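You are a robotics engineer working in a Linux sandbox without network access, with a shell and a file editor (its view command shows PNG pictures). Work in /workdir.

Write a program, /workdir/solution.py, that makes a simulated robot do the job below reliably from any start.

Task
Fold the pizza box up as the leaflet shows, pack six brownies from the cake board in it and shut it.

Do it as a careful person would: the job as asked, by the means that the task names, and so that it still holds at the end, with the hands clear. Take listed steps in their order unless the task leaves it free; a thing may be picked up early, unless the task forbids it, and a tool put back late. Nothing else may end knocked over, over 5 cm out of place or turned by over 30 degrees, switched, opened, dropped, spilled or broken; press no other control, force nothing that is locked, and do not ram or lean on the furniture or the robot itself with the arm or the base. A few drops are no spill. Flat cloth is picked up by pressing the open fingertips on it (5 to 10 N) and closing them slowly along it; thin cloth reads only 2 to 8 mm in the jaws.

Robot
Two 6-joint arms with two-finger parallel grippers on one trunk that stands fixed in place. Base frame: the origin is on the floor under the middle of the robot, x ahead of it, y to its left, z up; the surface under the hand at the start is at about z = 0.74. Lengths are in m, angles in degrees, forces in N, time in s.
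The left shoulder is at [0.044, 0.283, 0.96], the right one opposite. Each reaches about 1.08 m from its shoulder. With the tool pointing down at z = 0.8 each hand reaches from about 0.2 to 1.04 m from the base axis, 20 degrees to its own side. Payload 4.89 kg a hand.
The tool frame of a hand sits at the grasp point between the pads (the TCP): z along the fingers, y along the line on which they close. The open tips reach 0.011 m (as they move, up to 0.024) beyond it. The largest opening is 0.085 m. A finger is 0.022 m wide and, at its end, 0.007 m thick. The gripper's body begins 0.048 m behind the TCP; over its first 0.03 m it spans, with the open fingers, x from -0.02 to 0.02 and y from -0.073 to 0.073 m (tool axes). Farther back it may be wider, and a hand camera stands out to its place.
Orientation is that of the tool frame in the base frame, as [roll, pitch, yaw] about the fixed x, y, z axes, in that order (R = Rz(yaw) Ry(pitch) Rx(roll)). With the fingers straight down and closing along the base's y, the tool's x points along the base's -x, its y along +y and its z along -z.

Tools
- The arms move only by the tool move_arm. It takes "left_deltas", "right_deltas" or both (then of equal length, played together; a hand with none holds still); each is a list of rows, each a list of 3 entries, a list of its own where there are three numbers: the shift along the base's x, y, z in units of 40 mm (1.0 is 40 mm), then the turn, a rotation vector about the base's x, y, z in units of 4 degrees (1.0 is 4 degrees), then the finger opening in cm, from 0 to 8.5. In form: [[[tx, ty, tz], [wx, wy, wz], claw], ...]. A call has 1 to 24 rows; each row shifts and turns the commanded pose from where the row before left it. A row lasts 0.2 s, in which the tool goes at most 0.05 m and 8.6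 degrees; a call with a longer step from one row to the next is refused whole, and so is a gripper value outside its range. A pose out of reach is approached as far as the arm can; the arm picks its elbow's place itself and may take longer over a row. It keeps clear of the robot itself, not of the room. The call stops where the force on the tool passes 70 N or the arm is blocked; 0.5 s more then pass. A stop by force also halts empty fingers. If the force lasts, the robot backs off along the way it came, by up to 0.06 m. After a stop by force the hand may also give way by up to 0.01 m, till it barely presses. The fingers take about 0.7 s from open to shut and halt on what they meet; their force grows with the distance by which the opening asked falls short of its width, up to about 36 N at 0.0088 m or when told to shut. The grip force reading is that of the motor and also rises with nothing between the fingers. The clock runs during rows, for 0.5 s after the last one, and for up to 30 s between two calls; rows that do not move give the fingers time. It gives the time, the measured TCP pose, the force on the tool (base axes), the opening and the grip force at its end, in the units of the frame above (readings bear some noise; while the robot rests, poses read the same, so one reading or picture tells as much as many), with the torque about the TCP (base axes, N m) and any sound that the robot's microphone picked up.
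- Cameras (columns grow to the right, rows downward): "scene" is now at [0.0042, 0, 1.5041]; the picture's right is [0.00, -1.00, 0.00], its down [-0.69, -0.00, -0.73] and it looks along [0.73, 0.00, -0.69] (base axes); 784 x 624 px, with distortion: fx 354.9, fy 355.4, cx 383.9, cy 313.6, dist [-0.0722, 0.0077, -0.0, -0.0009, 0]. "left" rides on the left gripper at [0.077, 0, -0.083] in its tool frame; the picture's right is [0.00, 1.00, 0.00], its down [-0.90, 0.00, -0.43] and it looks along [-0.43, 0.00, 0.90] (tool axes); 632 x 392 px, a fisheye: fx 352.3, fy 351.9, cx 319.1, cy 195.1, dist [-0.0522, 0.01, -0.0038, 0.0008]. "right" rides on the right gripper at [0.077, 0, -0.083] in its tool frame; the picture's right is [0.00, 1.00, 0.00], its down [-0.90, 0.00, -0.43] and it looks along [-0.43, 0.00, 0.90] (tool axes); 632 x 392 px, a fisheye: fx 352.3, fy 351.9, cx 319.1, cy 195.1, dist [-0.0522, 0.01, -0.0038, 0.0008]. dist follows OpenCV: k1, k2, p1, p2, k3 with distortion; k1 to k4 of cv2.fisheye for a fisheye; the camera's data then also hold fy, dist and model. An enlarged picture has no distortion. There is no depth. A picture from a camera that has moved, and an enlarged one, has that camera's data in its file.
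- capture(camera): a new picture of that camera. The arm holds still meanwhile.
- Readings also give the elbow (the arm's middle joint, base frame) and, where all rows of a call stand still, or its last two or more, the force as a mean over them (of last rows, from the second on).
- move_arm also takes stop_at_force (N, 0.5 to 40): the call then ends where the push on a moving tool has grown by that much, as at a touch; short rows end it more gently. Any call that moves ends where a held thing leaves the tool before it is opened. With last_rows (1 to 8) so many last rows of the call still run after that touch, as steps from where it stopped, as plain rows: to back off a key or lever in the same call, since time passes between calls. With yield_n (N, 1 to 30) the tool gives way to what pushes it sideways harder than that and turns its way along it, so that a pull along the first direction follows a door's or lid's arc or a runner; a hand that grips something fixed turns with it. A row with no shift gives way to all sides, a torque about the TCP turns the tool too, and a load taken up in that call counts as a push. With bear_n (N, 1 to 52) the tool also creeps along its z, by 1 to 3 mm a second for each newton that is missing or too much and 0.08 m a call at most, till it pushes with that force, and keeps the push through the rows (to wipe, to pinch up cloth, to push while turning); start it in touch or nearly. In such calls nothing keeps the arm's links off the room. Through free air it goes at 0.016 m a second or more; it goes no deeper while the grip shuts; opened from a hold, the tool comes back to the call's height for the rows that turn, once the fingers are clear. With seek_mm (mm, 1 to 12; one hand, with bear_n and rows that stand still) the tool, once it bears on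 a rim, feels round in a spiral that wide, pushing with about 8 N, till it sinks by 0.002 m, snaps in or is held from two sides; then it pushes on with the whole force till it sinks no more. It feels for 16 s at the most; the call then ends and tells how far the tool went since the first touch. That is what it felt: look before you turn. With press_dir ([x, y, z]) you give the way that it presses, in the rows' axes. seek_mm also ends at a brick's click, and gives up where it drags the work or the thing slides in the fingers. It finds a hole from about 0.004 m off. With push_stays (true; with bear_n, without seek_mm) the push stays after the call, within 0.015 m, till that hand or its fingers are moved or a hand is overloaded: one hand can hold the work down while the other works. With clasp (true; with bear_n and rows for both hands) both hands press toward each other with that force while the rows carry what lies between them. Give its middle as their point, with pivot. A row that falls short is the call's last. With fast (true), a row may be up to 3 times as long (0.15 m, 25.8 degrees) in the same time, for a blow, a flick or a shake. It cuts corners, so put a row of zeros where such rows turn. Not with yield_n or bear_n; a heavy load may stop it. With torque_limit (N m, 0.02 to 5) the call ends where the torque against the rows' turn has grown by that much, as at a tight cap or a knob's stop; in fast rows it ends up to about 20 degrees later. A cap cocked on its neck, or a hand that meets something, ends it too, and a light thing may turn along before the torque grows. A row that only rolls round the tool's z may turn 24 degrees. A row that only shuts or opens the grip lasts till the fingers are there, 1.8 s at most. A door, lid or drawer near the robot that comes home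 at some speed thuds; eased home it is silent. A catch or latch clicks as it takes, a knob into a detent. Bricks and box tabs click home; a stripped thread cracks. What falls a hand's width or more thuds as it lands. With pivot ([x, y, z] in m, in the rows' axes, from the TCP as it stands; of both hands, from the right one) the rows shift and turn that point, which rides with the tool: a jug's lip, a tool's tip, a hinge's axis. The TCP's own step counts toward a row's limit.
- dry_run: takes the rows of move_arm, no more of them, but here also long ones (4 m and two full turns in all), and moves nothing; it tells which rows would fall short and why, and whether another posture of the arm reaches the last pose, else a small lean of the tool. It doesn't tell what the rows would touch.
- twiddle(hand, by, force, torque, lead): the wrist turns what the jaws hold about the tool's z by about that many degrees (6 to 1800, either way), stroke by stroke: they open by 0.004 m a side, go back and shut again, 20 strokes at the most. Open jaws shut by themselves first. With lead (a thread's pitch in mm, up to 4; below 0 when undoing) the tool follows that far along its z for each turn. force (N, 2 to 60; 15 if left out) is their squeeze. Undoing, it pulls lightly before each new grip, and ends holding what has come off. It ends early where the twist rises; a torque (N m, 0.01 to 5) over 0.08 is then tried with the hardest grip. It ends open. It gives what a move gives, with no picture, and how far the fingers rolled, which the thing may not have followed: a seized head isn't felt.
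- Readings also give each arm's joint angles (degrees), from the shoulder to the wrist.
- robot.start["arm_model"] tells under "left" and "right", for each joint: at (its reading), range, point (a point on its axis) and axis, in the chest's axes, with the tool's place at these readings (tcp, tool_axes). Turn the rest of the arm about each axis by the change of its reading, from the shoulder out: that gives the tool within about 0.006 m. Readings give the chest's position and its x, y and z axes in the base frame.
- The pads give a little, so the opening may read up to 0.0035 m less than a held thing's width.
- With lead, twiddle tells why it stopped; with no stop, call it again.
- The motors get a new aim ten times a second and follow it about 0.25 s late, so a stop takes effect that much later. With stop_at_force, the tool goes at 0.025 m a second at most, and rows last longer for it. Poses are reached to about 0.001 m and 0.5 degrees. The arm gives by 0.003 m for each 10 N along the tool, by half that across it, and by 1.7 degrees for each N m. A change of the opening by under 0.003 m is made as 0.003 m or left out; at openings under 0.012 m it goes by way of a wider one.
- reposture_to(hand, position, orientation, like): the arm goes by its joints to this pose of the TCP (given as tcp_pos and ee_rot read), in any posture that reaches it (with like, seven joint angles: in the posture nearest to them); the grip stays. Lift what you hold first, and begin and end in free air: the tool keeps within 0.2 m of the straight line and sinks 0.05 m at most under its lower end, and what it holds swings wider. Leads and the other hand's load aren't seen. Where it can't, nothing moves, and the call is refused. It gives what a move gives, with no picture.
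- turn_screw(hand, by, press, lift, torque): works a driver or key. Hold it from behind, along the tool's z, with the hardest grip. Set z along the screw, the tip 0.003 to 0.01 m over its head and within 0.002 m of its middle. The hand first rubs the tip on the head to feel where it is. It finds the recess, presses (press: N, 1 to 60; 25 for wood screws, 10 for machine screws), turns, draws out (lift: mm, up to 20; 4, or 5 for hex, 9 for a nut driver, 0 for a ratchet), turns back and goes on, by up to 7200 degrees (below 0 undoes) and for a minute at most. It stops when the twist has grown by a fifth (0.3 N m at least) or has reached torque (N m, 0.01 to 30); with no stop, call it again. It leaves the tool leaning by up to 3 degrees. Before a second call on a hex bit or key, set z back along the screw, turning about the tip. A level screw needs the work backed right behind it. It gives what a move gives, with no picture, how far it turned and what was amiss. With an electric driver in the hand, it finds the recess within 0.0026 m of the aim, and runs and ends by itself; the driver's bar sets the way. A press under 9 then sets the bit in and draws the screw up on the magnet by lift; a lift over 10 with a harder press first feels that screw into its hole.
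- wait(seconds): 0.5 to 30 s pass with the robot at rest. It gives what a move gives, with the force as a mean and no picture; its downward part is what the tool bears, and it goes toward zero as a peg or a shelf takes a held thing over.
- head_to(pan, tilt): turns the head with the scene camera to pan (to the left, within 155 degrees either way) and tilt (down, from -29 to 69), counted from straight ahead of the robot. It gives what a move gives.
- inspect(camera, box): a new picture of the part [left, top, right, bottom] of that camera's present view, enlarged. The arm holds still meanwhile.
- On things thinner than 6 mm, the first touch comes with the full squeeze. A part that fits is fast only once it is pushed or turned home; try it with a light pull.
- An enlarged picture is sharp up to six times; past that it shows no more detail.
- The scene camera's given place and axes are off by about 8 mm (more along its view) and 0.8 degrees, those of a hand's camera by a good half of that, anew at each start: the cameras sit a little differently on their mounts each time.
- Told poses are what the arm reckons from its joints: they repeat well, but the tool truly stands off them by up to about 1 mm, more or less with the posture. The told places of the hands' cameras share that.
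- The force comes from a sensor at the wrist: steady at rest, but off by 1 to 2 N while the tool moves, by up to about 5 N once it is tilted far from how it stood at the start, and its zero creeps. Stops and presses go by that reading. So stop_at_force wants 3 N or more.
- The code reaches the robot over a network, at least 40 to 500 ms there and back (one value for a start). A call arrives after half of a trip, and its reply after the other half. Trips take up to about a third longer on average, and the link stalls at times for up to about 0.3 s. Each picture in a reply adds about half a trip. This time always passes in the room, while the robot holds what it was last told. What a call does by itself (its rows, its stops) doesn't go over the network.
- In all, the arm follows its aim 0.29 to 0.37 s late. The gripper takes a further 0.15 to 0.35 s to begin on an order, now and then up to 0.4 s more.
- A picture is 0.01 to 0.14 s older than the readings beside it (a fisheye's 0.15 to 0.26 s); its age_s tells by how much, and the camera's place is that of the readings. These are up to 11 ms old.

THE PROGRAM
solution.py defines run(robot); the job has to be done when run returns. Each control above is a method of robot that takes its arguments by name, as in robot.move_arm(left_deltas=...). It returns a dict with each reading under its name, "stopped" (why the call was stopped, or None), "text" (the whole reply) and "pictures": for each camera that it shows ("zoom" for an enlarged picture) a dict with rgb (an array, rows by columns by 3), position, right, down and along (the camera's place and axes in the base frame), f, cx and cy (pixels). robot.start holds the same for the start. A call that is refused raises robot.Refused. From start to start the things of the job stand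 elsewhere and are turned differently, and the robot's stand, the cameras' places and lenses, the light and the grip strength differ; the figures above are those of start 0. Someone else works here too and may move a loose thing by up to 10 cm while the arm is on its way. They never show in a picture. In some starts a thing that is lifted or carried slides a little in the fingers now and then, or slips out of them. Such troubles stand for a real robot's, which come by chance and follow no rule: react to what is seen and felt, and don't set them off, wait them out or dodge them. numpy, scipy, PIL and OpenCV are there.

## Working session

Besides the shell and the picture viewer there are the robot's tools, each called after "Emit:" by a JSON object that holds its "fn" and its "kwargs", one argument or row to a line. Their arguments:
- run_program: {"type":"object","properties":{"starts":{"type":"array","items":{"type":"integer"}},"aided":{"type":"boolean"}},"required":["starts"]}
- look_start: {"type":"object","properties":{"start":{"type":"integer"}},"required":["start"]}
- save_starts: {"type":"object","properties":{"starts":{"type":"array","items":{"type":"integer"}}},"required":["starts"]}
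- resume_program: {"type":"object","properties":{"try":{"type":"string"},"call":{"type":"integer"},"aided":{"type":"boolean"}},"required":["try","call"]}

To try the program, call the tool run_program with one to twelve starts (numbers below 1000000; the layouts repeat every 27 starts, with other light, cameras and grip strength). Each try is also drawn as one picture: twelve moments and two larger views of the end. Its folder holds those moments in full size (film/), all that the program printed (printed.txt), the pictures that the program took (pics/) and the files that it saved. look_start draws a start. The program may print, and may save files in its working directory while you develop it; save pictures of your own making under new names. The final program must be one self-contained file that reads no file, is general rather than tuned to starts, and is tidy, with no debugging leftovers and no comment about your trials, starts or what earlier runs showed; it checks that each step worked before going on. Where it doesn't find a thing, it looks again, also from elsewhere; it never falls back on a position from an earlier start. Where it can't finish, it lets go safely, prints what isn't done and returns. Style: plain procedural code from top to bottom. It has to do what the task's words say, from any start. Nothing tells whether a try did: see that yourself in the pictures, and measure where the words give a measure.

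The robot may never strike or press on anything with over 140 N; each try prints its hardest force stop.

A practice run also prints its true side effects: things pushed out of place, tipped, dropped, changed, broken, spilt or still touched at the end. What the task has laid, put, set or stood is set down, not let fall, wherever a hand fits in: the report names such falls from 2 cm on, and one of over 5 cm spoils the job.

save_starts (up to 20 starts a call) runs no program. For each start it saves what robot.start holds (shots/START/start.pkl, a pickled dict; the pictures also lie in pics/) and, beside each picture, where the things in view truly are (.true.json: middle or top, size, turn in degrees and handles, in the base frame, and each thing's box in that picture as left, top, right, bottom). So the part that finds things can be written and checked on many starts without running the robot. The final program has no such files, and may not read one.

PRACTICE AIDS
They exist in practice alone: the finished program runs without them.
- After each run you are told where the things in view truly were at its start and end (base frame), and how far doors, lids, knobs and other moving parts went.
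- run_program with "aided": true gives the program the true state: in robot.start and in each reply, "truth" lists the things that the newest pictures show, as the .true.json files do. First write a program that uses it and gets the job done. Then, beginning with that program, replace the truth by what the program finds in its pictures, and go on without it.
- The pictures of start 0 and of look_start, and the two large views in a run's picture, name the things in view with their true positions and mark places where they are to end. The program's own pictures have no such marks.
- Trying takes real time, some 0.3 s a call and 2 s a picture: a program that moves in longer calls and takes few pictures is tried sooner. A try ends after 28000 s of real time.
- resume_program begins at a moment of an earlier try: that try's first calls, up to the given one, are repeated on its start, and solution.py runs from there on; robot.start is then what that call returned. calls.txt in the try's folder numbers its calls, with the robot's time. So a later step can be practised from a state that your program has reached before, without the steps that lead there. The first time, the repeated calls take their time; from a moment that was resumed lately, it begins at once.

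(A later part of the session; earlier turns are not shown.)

```bash
cd /workdir && ls && wc -l src/*.py && mkdir -p keep/src_060 && cp src/*.py keep/src_060/
```

```text
all0.png
all1.png
all2.png
dev
g
keep
l
leaf.png
o.jpg
o.png
pics
runs
s
shots
solution.py
src
start0
  168 src/a_model.py
  254 src/b_vision.py
  298 src/c_motion.py
  281 src/d_tray.py
  443 src/e_lid.py
 1444 total
roll jam = friction self-lock of inner wall on ear tips when sides <=80 -> push sides in after the front wall is up. Pry pass A ~50% at 12-15N (better at >=17); lift_front needs >=10N measured.
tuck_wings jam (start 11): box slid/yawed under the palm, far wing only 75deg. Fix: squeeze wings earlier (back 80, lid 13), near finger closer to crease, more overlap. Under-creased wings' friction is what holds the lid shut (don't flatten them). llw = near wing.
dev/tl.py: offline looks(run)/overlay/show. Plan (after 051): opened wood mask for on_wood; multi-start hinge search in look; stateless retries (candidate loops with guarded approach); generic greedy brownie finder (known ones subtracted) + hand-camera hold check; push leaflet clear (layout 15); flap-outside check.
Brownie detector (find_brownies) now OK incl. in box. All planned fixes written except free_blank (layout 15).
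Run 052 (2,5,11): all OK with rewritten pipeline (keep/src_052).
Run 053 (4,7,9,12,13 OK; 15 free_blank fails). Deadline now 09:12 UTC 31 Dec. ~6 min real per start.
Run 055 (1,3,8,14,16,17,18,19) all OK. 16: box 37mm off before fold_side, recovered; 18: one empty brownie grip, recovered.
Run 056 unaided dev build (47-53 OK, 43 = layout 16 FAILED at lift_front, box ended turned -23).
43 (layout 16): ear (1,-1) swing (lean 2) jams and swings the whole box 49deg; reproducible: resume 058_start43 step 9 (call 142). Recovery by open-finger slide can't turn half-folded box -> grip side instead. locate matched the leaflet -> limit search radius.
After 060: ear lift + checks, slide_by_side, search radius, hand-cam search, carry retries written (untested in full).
```

```bash
cd /workdir && cat src/a_model.py src/c_motion.py
```

```text
"""Fold the pizza box, pack six brownies into it and shut it.

Box frame: the origin is on the table under the middle of the box's floor, X runs
across the box away from the robot, Y from the front wall to the lid, Z up.
Lengths are in m, angles in degrees, finger openings in cm.
"""
from contextlib import suppress
from itertools import product
from types import SimpleNamespace

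import cv2
import numpy as np
from scipy.optimize import least_squares
from scipy.spatial.transform import Rotation

EX, EY, EZ = np.eye(3)
TABLE = 0.74
CARD = 0.002
HALF_X, HALF_Y = 0.0964, 0.0856     # half size of the box's floor
WALL = 0.0526                       # height of the walls
WALL_TOP = 0.0057                   # strip between the front wall and the inner wall
INNER_X = 0.0922                    # half width of the inner wall
EAR_Y = 0.0827                      # creases of the ears
LID, WING_X = 0.1623, 0.092         # length and half width of the lid
BROWNIE, BROWNIE_HEIGHT, BOARD = 0.044, 0.02, 0.01
TIP = 0.0242                        # from the TCP to the end of the shut fingers
FINGER = 0.011                      # half width of a finger
GRIP_TIP = 0.0202                   # from the TCP to the fingertips when they hold a brownie
# Place of each brownie on the floor, and the Y at which it is lowered before it goes there.
SLOTS = [(x, y, lowered) for y, lowered in ((0.054, 0.045), (0.006, -0.006), (-0.043, -0.047)) for x in (0.033, -0.033)]
HANDS = ('left', 'right')
RIGHT_BASE = (0.06, -0.42)
PARKED = {'left': (0.55, 0.55, 1.05), 'right': (0.55, -0.5, 1.05)}

S = SimpleNamespace()


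class Failed(Exception):
    """A step did not work."""


class Slipped(Failed):
    """The gripper reports that what it held has left it."""


# ---------------------------------------------------------------- geometry

def unit(v):
    v = np.asarray(v, float)
    return v / np.linalg.norm(v)


def sin(deg):
    return np.sin(np.radians(deg))


def cos(deg):
    return np.cos(np.radians(deg))


def rot(axis, deg):
    x, y, z = unit(axis)
    k = np.array([[0, -z, y], [z, 0, -x], [-y, x, 0]])
    return np.eye(3) + sin(deg) * k + (1 - cos(deg)) * k @ k


def across(deg):
    """The direction that lies deg above +Y."""
    return np.array([0, cos(deg), sin(deg)])


def tilted(point, deg):
    """Where a point of the box goes when the box is tipped on its lower front edge."""
    edge = np.array([0, -HALF_Y - CARD / 2, 0])
    return edge + rot(EX, deg) @ (point - edge)


def tool(z, y):
    """Tool axes with the fingers along z and the jaws closing as near to y as they can."""
    z = unit(z)
    y = unit(y - z * (y @ z))
    return np.column_stack([np.cross(y, z), y, z])


def down(yaw=0, toward=(0, 1), lean=0):
    """Fingers down and turned by yaw, then the wrist leant toward a level direction."""
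    return rot(np.cross(EZ, [*toward, 0]), lean) @ rot(EZ, yaw) @ tool(-EZ, EY)


def mirrored(half):
    return half + [(-x, y) for x, y in half[::-1]]


def make_panels():
    """name: (parent, point on the crease, direction away from it, outline on the flat blank)"""
    top = HALF_Y + WALL
    inner = top + WALL_TOP
    end = top + LID
    rim = HALF_X + WALL
    panels = {
        'floor': (None, None, None, mirrored([(HALF_X, -HALF_Y), (HALF_X, HALF_Y)])),
        'front': ('floor', (0, -HALF_Y), (0, -1), mirrored([(HALF_X, -top), (HALF_X, -HALF_Y)])),
        'top': ('front', (0, -top), (0, -1), mirrored([(0.0933, -inner), (0.0933, -top)])),
        'inner': ('top', (0, -inner), (0, -1), mirrored([(INNER_X, -0.195), (INNER_X, -inner)])),
        'back': ('floor', (0, HALF_Y), (0, 1), mirrored([(HALF_X, HALF_Y), (HALF_X, top)])),
        'lid': ('back', (0, top), (0, 1), mirrored([(WING_X, top), (WING_X, end)])),
        'flap': ('lid', (0, end), (0, 1), mirrored([(0.0874, end), (0.0774, 0.346)])),
    }
    wing = [(0, 5.5), (9.5, 8.5), (18.5, 13.7), (26.7, 23), (33, 31.5), (45.5, 54.3), (45.5, 139), (0, 159)]
    ear = [(0.0985, EAR_Y), (0.1474, EAR_Y), (0.1474, 0.127), (0.133, 0.142), (0.0985, 0.142)]
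    for s in (-1, 1):
        side = [(HALF_X, -EAR_Y), (rim, -EAR_Y), (rim, EAR_Y), (HALF_X, EAR_Y)]
        panels['side', s] = ('floor', (s * HALF_X, 0), (s, 0), [(s * x, y) for x, y in side])
        panels['wing', s] = ('lid', (s * WING_X, 0), (s, 0),
                             [(s * (WING_X + t / 1000), top + y / 1000) for t, y in wing])
        for e in (-1, 1):
            panels['ear', s, e] = (('side', s), (0, e * EAR_Y), (0, e), [(s * x, e * y) for x, y in ear])
    return panels


def rim_points(outline, gap=0.004):
    """Points along a flat outline and the outward direction at each."""
    corners = np.array([(x, y, 0) for x, y in outline], float)
    points, outward = [], []
    for a, b in zip(corners, np.roll(corners, -1, 0)):
        n = max(1, int(np.linalg.norm(b - a) / gap))
        out = unit(np.cross(b - a, EZ))
        out *= np.sign(out @ (a - corners.mean(0)))
        points += [a + (b - a) * (i + 0.5) / n for i in range(n)]
        outward += [out] * n
    return np.array(points), np.array(outward)


PANELS = make_panels()
RIMS = {name: rim_points(panel[3]) for name, panel in PANELS.items()}
HINGES = [name for name in PANELS if name != 'floor']


def panel_frames(box):
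    """For each panel the turn and shift that take it from the flat blank into the room."""
    turn = rot(EZ, box['yaw'])
    floor = turn @ tilted(CARD / 2 * EZ, box['tilt']) + [box['x'], box['y'], TABLE]
    frames = {'floor': (turn @ rot(EX, box['tilt']), floor)}
    for name in HINGES:
        parent, point, away, _ = PANELS[name]
        turn, shift = frames[parent]
        fold = rot((away[1], -away[0], 0), box[name])
        point = np.array([*point, 0])
        frames[name] = (turn @ fold, shift + turn @ (point - fold @ point))
    return frames


def block(middle, yaw):
    """Points on the bevelled corners of a brownie."""
    corners = np.array(list(product((-0.5, 0.5), repeat=3)))
    size = np.array([BROWNIE, BROWNIE, BROWNIE_HEIGHT])
    return np.vstack([corners * (size - 0.005 * (1 - axis)) for axis in np.eye(3)]) @ rot(EZ, yaw).T + middle


def in_box(place, box):
    """Is this place in the room over the box's floor?"""
    return (np.abs((place - [box['x'], box['y'], 0]) @ rot(EZ, box['yaw']))[:2] < (HALF_X, HALF_Y)).all()


def outline(box):
    """The corners of all panels, in the room."""
    return np.array([turn @ (x, y, 0) + shift
                     for name, (turn, shift) in panel_frames(box).items() for x, y in PANELS[name][3]])


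# ---------------------------------------------------------------- motion, all in the box frame

def box_axes():
    return rot(EZ, S.state['yaw'])


def to_room(point):
    return box_axes() @ point + [S.state['x'], S.state['y'], TABLE]


def to_box(point):
    return box_axes().T @ (np.array(point) - [S.state['x'], S.state['y'], TABLE])


def reached(hand):
    return to_box(S.reading[hand + '_tcp_pos'])


def aimed(hand):
    return to_box(S.aim[hand][0])


def force(hand):
    return box_axes().T @ S.reading[hand + '_ft_force']


def grip(hand):
    return S.reading[hand + '_grip_width']


def sync(hand):
    """Takes the hand's measured pose as the one that the next rows start from."""
    turn = Rotation.from_euler('xyz', S.reading[hand + '_ee_rot'], degrees=True).as_matrix()
    S.aim[hand][:2] = np.array(S.reading[hand + '_tcp_pos']), turn


def leg(hand, point, turn=None, opening=None):
    """Shift, rotation vector and opening that lead from the hand's aim to a waypoint, its new aim."""
    old_point, old_turn, old_opening = S.aim[hand]
    S.aim[hand] = [old_point if point is None else to_room(point),
                   old_turn if turn is None else box_axes() @ turn,
                   old_opening if opening is None else opening]
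    spin = Rotation.from_matrix(S.aim[hand][1] @ old_turn.T).as_rotvec(degrees=True)
    return S.aim[hand][0] - old_point, spin, float(S.aim[hand][2])


def move(paths, step=0.04, turn=8.0, **options):
    """Plays a list of waypoints (point, tool axes, opening) for each hand in paths; None keeps a value.

    Returns why the robot stopped early, or None.
    """
    rows = {hand: [] for hand in paths}
    for i in range(max(map(len, paths.values()))):
        legs = {hand: leg(hand, *path[min(i, len(path) - 1)]) for hand, path in paths.items()}
        size = max(max(np.linalg.norm(shift) / step, np.linalg.norm(spin) / turn) for shift, spin, _ in legs.values())
        count = max(1, int(np.ceil(size - 1e-6)))
        for hand, (shift, spin, opening) in legs.items():
            rows[hand] += [[(shift / count / 0.04).tolist(), (spin / count / 4).tolist(), opening]] * count
    if 'press_dir' in options:
        options['press_dir'] = (box_axes() @ options['press_dir']).tolist()
    for first in range(0, max(map(len, rows.values())), 24):
        S.reading = S.robot.move_arm(**{hand + '_deltas': rows[hand][first:first + 24] for hand in rows}, **options)
        S.clicks += S.reading['text'].count('click')
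        if S.reading['stopped']:
            break
    stopped = S.reading['stopped']
    for hand in paths:
        astray = np.linalg.norm(reached(hand) - aimed(hand)) > 0.004 and np.linalg.norm(force(hand)) < 4
        if stopped or astray or 'bear_n' in options:
            sync(hand)
    if stopped and 'left the tool' in stopped:
        raise Slipped('something slipped in the fingers')
    if stopped and 'stop_at_force' not in options:
        raise Failed('the arm was stopped: ' + stopped)
    return stopped


def shift(hand, offset, opening=None, **options):
    return move({hand: [(aimed(hand) + offset, None, opening)]}, **options)


def jaws(hand, opening):
    move({hand: [(None, None, opening)]})


def rise(hands, height):
    """Takes the hands straight up, till their TCPs are at least that high."""
    for _ in range(3):
        low = [hand for hand in hands if reached(hand)[2] < height - 0.01]
        with suppress(Slipped):
            if low:
                move({hand: [((*aimed(hand)[:2], height),)] for hand in low})


def bear(hand, newtons, direction=-EZ, rows=6):
    """Presses with a force that stays until this hand is moved again."""
    move({hand: [(None,)] * rows}, bear_n=newtons, push_stays=True, press_dir=direction)


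def touch_card(hand):
    """Lowers the fingertips on to a panel that lies on the table."""
    move({hand: [((*aimed(hand)[:2], 0.04),)]}, step=0.02)
    if not shift(hand, -0.04 * EZ, step=0.002, stop_at_force=4):
        raise Failed('there is no card under the fingers')


def pin(hand, newtons):
    """Holds the box down from where the hand hovers, and looks where it lies now."""
    touch_card(hand)
    bear(hand, newtons)
    require(look() < 0.015, 'the box moved as it was being held down')


def hover(paths, anywhere=False):
    """Follows the waypoints, and the box too for as long as it is seen to have moved."""
    move(paths)
    for _ in range(4):
        moved = look()
        require(anywhere or in_place(0.03, 9), 'the box is not where it was put')
        for hand in paths:
            if np.linalg.norm(S.aim[hand][0] - S.reading[hand + '_tcp_pos']) > 0.002:
                sync(hand)
        move({hand: path[-1:] for hand, path in paths.items()})
        if moved < 0.005:
            return
    raise Failed('the box does not lie still')


def park(hands=HANDS):
    rise(hands, 0.2)
    move({hand: [(to_box(PARKED[hand]), down(-S.state['yaw']))] for hand in hands})


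def require(condition, trouble):
    if not condition:
        raise Failed(trouble)


def in_place(distance, angle):
    """Is the box this near to the place chosen for the work?"""
    x, y, yaw = (S.work[key] - S.state[key] for key in POSE)
    return np.hypot(x, y) < distance and abs(yaw) < angle


def holds_card(hand):
    return 0.0012 < grip(hand) < 0.005


def take_panel(hand, holding, angles, opening, back):
    """Feels for a loose panel at one angle after another, and tells at which it is gripped.

    holding(angle, opening, back) is the waypoint that lies back from the grip at that angle.
    """
    for angle in angles:
        move({hand: [holding(angle, opening, back)]})
        if not move({hand: [holding(angle, opening)]}, step=0.01, stop_at_force=8):
            jaws(hand, 0)
            if holds_card(hand):
                return angle
            jaws(hand, opening)
        move({hand: [holding(angle, opening, back)]})
    raise Failed('the fingers do not find a panel')


# ---------------------------------------------------------------- looking

POSE = {'x': 0.03, 'y': 0.03, 'yaw': 5.0}


def mount(camera, size):
    return {(camera, i): size * (0.008 if i < 3 else 0.8) for i in range(6)}


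def snapshot(camera):
    S.robot.wait(seconds=0.5)
    return prepared(S.robot.capture(camera=camera)['pictures'][camera], camera)


def turn_head(pan, tilt):
    S.reading = S.robot.head_to(pan=pan, tilt=tilt)
    S.scene = snapshot('scene')


def zoom(middle, half):
    """An enlarged picture of the head camera that reaches half to each side of a point in the room."""
    limit = np.array(S.scene['rgb'].shape[1::-1]) - 1
    size = half * S.scene['f'] / np.linalg.norm(middle - S.scene['position']) * np.array([1, 0.8])
    centre = np.clip(project(S.scene, S.state, middle), size, limit - size)
    box = [int(value) for value in (*(centre - size), *(centre + size))]
    return prepared(S.robot.inspect(camera='scene', box=box)['pictures']['zoom'], 'scene')


def zoom_on_box(wider=0.0):
    corners = outline(S.state)
    return zoom((corners.min(0) + corners.max(0)) / 2, np.ptp(corners[:, 1]) / 2 + 0.08 + wider)


def expect(angles, loose=True):
    """Notes how hinges stand now; the loose ones are fitted anew in every picture."""
    S.state.update(angles)
    S.loose = (S.loose - set(angles)) | (set(angles) if loose else set())


def folds(stride):
    """The box as it is thought to lie, with every slope that its loose walls and lid might have."""
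    keys = [key for key in ('front', 'back', 'lid') if key in S.loose]
    return [{**S.state, **dict(zip(keys, slopes))} for slopes in product(range(0, 91, stride), repeat=len(keys))]


def fit_box(pic, starts, reaches=(0.012, 0.005, 0.002), beat=0):
    """Fits the box to a picture from each start, and takes over the best match if more than beat points match."""
    spread = {**POSE, **dict.fromkeys(sorted(S.loose, key=str), 8.0)}
    state, matches = max((fit([pic], start, spread, reaches) for start in starts), key=lambda result: result[1])
    if matches > beat:
        S.state.update({key: state[key] for key in (*POSE, 'front', 'back', 'lid')})
    return max(matches, beat)


def locate(pic, beat=0):
    """Looks for the box all over a picture."""
    start = search(pic, [S.state, *folds(30)], S.state['yaw'] + np.arange(-60, 61, 5.0), 0.18)
    return fit_box(pic, [start], (0.02, 0.012, 0.005, 0.002), beat)


def look():
    """Finds the box anew and tells how far any corner of its floor is from where it was thought to be."""
    corners = [(s * HALF_X, e * HALF_Y, 0) for s in (-1, 1) for e in (-1, 1)]
    before = [to_room(corner) for corner in corners]
    pic = zoom_on_box()
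    starts = [S.state]
    if S.loose & {'front', 'back', 'lid'}:
        starts.append(max(folds(6), key=lambda state: cover(pic, state)))
    matches = fit_box(pic, starts)
    require(matches > 100 or locate(zoom_on_box(0.14), 1.5 * matches), 'the box is not to be seen')
    return max(np.linalg.norm(to_room(corner) - place) for corner, place in zip(corners, before))


def view_from_above(x, y, yaw):
    """A picture that the left hand's camera takes from high over this place."""
    point = np.array([x, y, TABLE + 0.34]) - down(yaw) @ [0.077, 0, -0.083]
    move({'left': [(to_box(point), down(yaw - S.state['yaw']), 8.5)]})
    return snapshot('left')


def look_round():
    """Finds the box when it may be anywhere, if need be with the left hand's camera."""
    if not locate(zoom_on_box(0.25)):
        locate(view_from_above(0.6, S.state['y'] + 0.05, 0))
        park(['left'])
    look()


def find_blank(attempt):
    """Finds the flat blank and, from views of it from three sides, how the cameras sit on their mounts."""
    park()
    turn_head(8 + 8 * attempt, 44)
    S.state = search(S.scene, [dict(S.state, x=0.7, y=0.15)], np.arange(-90, 90, 5.0), 0.3 + 0.1 * attempt)
    S.state = fit([zoom_on_box()], S.state, POSE, (0.025, 0.012, 0.005))[0]
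    x, y, _ = to_room((0, 0.075, 0))
    views = [view_from_above(min(x, 0.7), y - 0.21, 80), view_from_above(min(x - 0.1, 0.66), y, 0),
             view_from_above(min(x, 0.7), y + 0.21, -80)]
    park(['left'])
    state = search(views[1], [S.state], S.state['yaw'] + np.arange(-6, 7, 3.0), 0.12)
    state = fit(views, state, POSE, (0.025, 0.015, 0.01))[0]
    state, seen_by_hand = fit(views, state, {**POSE, **mount('left', 0.6)})
    state, seen_by_head = fit([zoom_on_box()], state, mount('scene', 1), (0.04, 0.025, 0.012, 0.005, 0.002))
    believable = all(abs(state[key]) < 4 * spread for key, spread in mount('scene', 1).items())
    require(seen_by_hand and seen_by_head and believable, 'the flat box is not to be seen')
    S.state = state


def brownies_near(middle, half):
    return find_brownies(zoom(middle, half + 0.03), S.state, S.board_corners, middle, half)


def table_edge():
    """How far ahead the table begins in front of the board; 0 if that is not to be seen."""
    middle = np.array([0.6, S.board[1] + 0.02, TABLE])
    pic = zoom(middle, 0.22)
    grid, uv, _ = level_view(pic, S.state, middle, 0.11, 0.002)
    off_table = (sample(pic['bare'], uv).mean(1) < 0.3) & (grid[:, 0, 0] < S.board_corners[:, 0].min())
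    return max(grid[off_table, 0, 0] + 0.025, default=0)


def find_board(attempt):
    """Finds the six brownies, from them the outline of their board, and the table's edge."""
    if attempt:
        turn_head(8 - 5 * attempt, 44)
    rough = brownies_near(np.array([0.75, S.state['y'] - 0.3 - 0.05 * attempt, TABLE]), 0.38)
    require(rough, 'no brownie is to be seen')
    S.board = np.median([place for place, _ in rough], 0)
    places = np.array([place[:2] for place, _ in brownies_near(S.board, 0.19 + 0.04 * attempt)], np.float32)
    require(len(places) >= len(SLOTS), 'six brownies are not to be seen')
    middle, size, turn = cv2.minAreaRect(places)
    S.board_corners = cv2.boxPoints((middle, np.add(size, 0.075), turn))
    S.edge = table_edge()
```

```bash
cd /workdir && cat src/b_vision.py
```

```text
# ---------------------------------------------------------------- vision

def camera_frame(pic, state):
    """Place and axes of a picture's camera, corrected for how it sits on its mount."""
    error = np.array([state[pic['camera'], i] for i in range(6)])
    axes = np.array([pic['right'], pic['down'], pic['along']], float)
    turn = Rotation.from_rotvec(error[3:], degrees=True).as_matrix()
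    return pic['position'] + error[:3] @ axes, turn @ axes


def project(pic, state, points):
    place, axes = camera_frame(pic, state)
    x, y, z = np.moveaxis((np.asarray(points) - place) @ axes.T, -1, 0)
    if pic.get('model') == 'fisheye':
        r = np.hypot(x, y) + 1e-9
        t = np.arctan2(r, z)
        scale = t * np.polyval([*pic['dist'][::-1], 1], t * t) / r
        a, b = x * scale, y * scale
    else:
        a, b = x / np.maximum(z, 1e-3), y / np.maximum(z, 1e-3)
        if 'dist' in pic:
            k1, k2, p1, p2, k3 = pic['dist']
            r2 = a * a + b * b
            scale = np.polyval([k3, k2, k1, 1], r2)
            a, b = (a * scale + 2 * p1 * a * b + p2 * (r2 + 2 * a * a),
                    b * scale + 2 * p2 * a * b + p1 * (r2 + 2 * b * b))
    return np.stack([pic['f'] * a + pic['cx'], pic.get('fy', pic['f']) * b + pic['cy']], -1)


def sample(image, uv):
    uv = uv.astype(np.float32)
    return cv2.remap(image, uv[..., 0], uv[..., 1], cv2.INTER_LINEAR)


def opened(mask, size):
    return cv2.morphologyEx(mask, cv2.MORPH_OPEN, np.ones((size, size), np.uint8))


def rim_of(mask, width):
    return cv2.dilate(mask, np.ones((2 * width + 1,) * 2, np.uint8)) - mask


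def prepared(pic, camera):
    """Adds to a picture which pixels look like card, like wood and like the bare table."""
    pic = dict(pic, camera=camera, position=np.array(pic['position']))
    red, _, blue = cv2.split(cv2.GaussianBlur(pic['rgb'].astype(np.float32), (0, 0), 0.8))
    level = np.median(red) + 1
    pic['whiteness'] = (blue - 0.55 * red) / level
    pic['card'] = ((blue > 0.62 * red) & (blue < 1.25 * red) & (red > 0.4 * level)).astype(np.float32)
    pic['wood'] = ((blue < 0.56 * red) & (red > 0.35 * level)).astype(np.float32)
    pic['bare'] = opened(pic['wood'] * (red > 0.55 * level), 3 + 2 * int(pic['f'] / 600))
    return pic


def level_view(pic, state, middle, half, cell):
    """A square grid on the level plane through middle, with its rows along x.

    Returns each cell's place and pixel, and a function that tells in which cells points appear.
    """
    eye, _ = camera_frame(pic, state)
    steps = np.arange(-half, half, cell)
    grid = np.stack([*np.meshgrid(steps, steps, indexing='ij'), np.zeros((len(steps),) * 2)], -1) + middle

    def to_cells(points):
        seen = eye + (points - eye) * (middle[2] - eye[2]) / (points[:, 2:] - eye[2])
        return ((seen - grid[0, 0]) / cell)[:, 1::-1]

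    return grid, project(pic, state, grid), to_cells


def silhouette(frames, to_pixels, shape):
    mask = np.zeros(shape, np.uint8)
    for name, (turn, shift) in frames.items():
        corners = np.array([(x, y, 0) for x, y in PANELS[name][3]])
        steps = np.linspace(0, 1, 4, endpoint=False)[:, None]
        dense = corners[:, None] + steps * (np.roll(corners, -1, 0) - corners)[:, None]
        uv = to_pixels(dense.reshape(-1, 3) @ turn.T + shift)
        cv2.fillPoly(mask, [np.round(uv * 8).astype(np.int32)], 1, shift=3)
    return mask


def find_edges(pic, state, reach):
    """Looks across the box's expected silhouette for the edge between card and wood.

    Returns per panel the points of its outline whose edge was found, the direction of the
    search and the edge's place along it; and the share of the outline that lies on wood.
    """
    frames = panel_frames(state)
    place, _ = camera_frame(pic, state)
    height, width = pic['card'].shape
    mask = silhouette(frames, lambda p: project(pic, state, p), (height, width))
    mask = mask.astype(np.float32)
    found, on_wood = {}, []
    for name, (turn, shift) in frames.items():
        points, outward = RIMS[name]
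        facing = np.sign(turn[:, 2] @ (place - shift - turn @ points.mean(0)))
        points = points + facing * CARD / 2 * EZ
        room = points @ turn.T + shift
        uv = project(pic, state, room)
        along = project(pic, state, room + 0.001 * np.cross(outward, EZ) @ turn.T) - uv
        out = project(pic, state, room + 0.001 * outward @ turn.T) - uv
        normal = along[:, ::-1] * [1, -1] / (np.linalg.norm(along, axis=1)[:, None] + 1e-9)
        normal *= np.sign((normal * out).sum(1))[:, None]
        per_mm = 0.001 * pic['f'] / np.linalg.norm(room.mean(0) - place)
        near = max(3.0, 2.5 * per_mm)
        probe = sample(mask, uv[:, None] + normal[:, None] * np.array([-1, 1, 2])[:, None] * near)
        keep = (probe[:, 0] > 0.5) & (probe[:, 1:].max(1) < 0.5)
        keep &= ((uv > 6) & (uv < [width - 6, height - 6])).all(1)
        if not keep.any():
            continue
        points, uv, normal = points[keep], uv[keep], normal[keep]
        on_wood += list(sample(pic['bare'], (uv - normal * near)[:, None])[:, 0])
        span = max(2.0, reach * 1000 * per_mm) + near
        offsets = np.arange(-span, span, 0.5)
        line = uv[:, None] + normal[:, None] * offsets[:, None]
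        white, card, wood = (sample(pic[key], line) for key in ('whiteness', 'card', 'wood'))
        k = int(near * 2)
        drop = (white[:, k - 3:-k - 3] - white[:, k + 3:-k + 3]) * (card[:, :-2 * k] * wood[:, 2 * k:] > 0.5)
        best = np.clip(drop.argmax(1), 1, drop.shape[1] - 2)
        before, peak, after = (drop[np.arange(len(best)), best + i] for i in (-1, 0, 1))
        good = (peak > 0.1) & (before > 0) & (after > 0) & (peak >= np.maximum(before, after))
        edge = offsets[k + best] + 0.25 * (after - before) / (2 * peak - before - after + 1e-9)
        found[name] = (points[good], normal[good], ((normal * uv).sum(1) + edge)[good], per_mm)
    return found, np.mean(on_wood) if on_wood else 1.0


def fit(pics, state, spread, reaches=(0.012, 0.005, 0.002)):
    """Adjusts the entries of state named in spread (with their prior spreads) to the pictures.

    Returns the new state and how many points of the outline match, or 0 if it doesn't fit.
    """
    keys, widths = list(spread), np.array(list(spread.values()))
    prior = np.array([state[key] for key in keys])

    def at(steps):
        return {**state, **dict(zip(keys, prior + steps * widths))}

    def misses(steps, edges):
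        trial = at(steps)
        frames = panel_frames(trial)
        result = [np.zeros(0)]
        for pic, (found, _) in zip(pics, edges):
            if not any(len(entry[0]) for entry in found.values()):
                continue
            room = np.vstack([found[n][0] @ frames[n][0].T + frames[n][1] for n in found])
            normal, place = (np.concatenate([entry[i] for entry in found.values()]) for i in (1, 2))
            per_mm = np.mean([entry[3] for entry in found.values()])
            result.append(((project(pic, trial, room) * normal).sum(1) - place) / per_mm)
        return np.concatenate(result)

    steps = np.zeros(len(keys))
    for reach in reaches:
        edges = [find_edges(pic, at(steps), reach) for pic in pics]
        soft = max(0.4, 200 * reach)
        steps = least_squares(lambda x: np.r_[soft * np.arcsinh(misses(x, edges) / soft), 2 * x], steps).x
    close = np.abs(misses(steps, edges)) < 1.2
    matches = close.sum() > 25 * len(pics) and close.mean() > 0.5 and max(e[1] for e in edges) < 0.12
    return at(steps), close.sum() * matches


def cover(pic, state):
    """How much card the box's silhouette covers, less a penalty for bare table."""
    inside = silhouette(panel_frames(state), lambda p: project(pic, state, p), pic['card'].shape) > 0
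    return pic['card'][inside].sum() - 2 * pic['bare'][inside].sum()


def search(pic, states, yaws, reach):
    """Of these ways to be folded and turned, the one that explains the picture best, at its best place within reach."""
    origin = np.array([states[0]['x'], states[0]['y'], TABLE])
    margin, cell = 100, 0.004
    grid, uv, to_cells = level_view(pic, states[0], origin, reach + margin * cell, cell)
    card, bare = (sample(pic[key], uv) for key in ('card', 'bare'))
    corner = to_cells(origin[None]) - margin
    best = (-np.inf, None)
    for state, yaw in product(states, yaws):
        mask = silhouette(panel_frames({**state, 'yaw': yaw}), lambda p: to_cells(p) - corner, (2 * margin + 1,) * 2)
        inside, around = (np.float32(part / part.sum()) for part in (mask, rim_of(mask, 4)))
        scores = cv2.matchTemplate(card - 2 * bare, inside, cv2.TM_CCORR)
        _, score, _, (j, i) = cv2.minMaxLoc(scores + cv2.matchTemplate(bare, around, cv2.TM_CCORR))
        if score > best[0]:
            x, y, _ = grid[margin + i, margin + j]
            best = (score, {**state, 'x': x, 'y': y, 'yaw': yaw})
    return best[1]


def tints(pic):
    """Per pixel: is it dark and reddish like cake, and how green is it beside the table's wood?"""
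    rgb = cv2.GaussianBlur(pic['rgb'].astype(np.float32), (0, 0), 1.0) + 1
    red, green, _ = cv2.split(rgb / np.median(rgb[pic['bare'] > 0], 0))
    cake = (green < 0.53) & (green < 1.12 * red) | (green < 0.62) & (green < 0.92 * red)
    return cake.astype(np.float32), green / red


def shape_of(points, size):
    """A mask of the hull of points given in pixels."""
    mask = np.zeros(size, np.uint8)
    cv2.fillPoly(mask, [cv2.convexHull(np.round(points * 8).astype(np.int32))], 1, shift=3)
    return mask


def fit_brownie(evidence, grid, to_cells, cell):
    """The cell near this one, and the turn, at which a brownie's silhouette has most cake inside and least around."""
    reach, margin = 25, 55
    size = 2 * (reach + margin) + 1
    window = np.pad(evidence, reach + margin)[cell[0]:cell[0] + size, cell[1]:cell[1] + size]
    best = (-np.inf,)
    for yaw in range(-45, 45, 2):
        mask = shape_of(to_cells(block(grid[cell], yaw)) - cell[::-1] + margin, (2 * margin + 1,) * 2)
        scores = cv2.matchTemplate(window, (mask - 0.8 * rim_of(mask, 4)).astype(np.float32), cv2.TM_CCORR)
        _, score, _, (j, i) = cv2.minMaxLoc(scores / mask.sum())
        best = max(best, (score, yaw, i, j))
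    _, yaw, i, j = best
    return tuple(np.clip(np.add(cell, (i, j)) - reach, 0, len(grid) - 1)), yaw


def share(image, where):
    return image[where].sum() / max(1, where.sum())


def find_brownies(pic, state, board, middle, half):
    """Middle of the underside and turn of each brownie that is within half of middle.

    board holds the corners of the cake board, if they are known.
    """
    eye, _ = camera_frame(pic, state)
    up = BROWNIE_HEIGHT / 2 * EZ
    grid, uv, to_cells = level_view(pic, state, np.array([*middle[:2], TABLE + BOARD]) + up, half, 0.001)
    cake, greenness, bare, card = (sample(image, uv) for image in (*tints(pic), pic['bare'], pic['card']))
    evidence, reddish = 2 * cake - 1, np.float32(greenness < 0.92)
    untried = np.uint8((cv2.blur(bare + card, (120, 120)) > 0.2) & (cv2.blur(reddish, (40, 40)) > 0.4))
    brownies = []
    while True:
        _, density, _, (j, i) = cv2.minMaxLoc(cv2.blur(np.maximum(evidence, 0), (40, 40)) * untried)
        if density < 0.6:
            return brownies
        cv2.circle(untried, (j, i), 20, 0, -1)
        cell, yaw = fit_brownie(evidence, grid, to_cells, (i, j))
        place = grid[cell]
        mask = shape_of(to_cells(block(place, yaw)), cake.shape)
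        inside, around = mask > 0, rim_of(mask, 9) > rim_of(mask, 4)
        near = around & ((grid - place)[..., :2] @ (eye - place)[:2] > 0)
        whole = share(cake, inside) > 0.75 and share(evidence > 0, inside) > 0.5 and share(reddish, inside) > 0.5
        on_wood = share(bare, around) > 0.4 and share(bare + cake, near) > 0.7 and share(bare, near) > 0.2
        if whole and in_box(place, state):
            level = TABLE + CARD
        elif whole and on_wood:
            on_board = board is not None and cv2.pointPolygonTest(board, tuple(place[:2]), False) > 0
            level = TABLE + BOARD * (on_board or share(greenness > 1.025, near & (bare > 0)) > 0.5)
        else:
            continue
        brownies.append((eye + (place - eye) * (level + up[2] - eye[2]) / (place[2] - eye[2]) - up, yaw))
        evidence[inside] = 0
```

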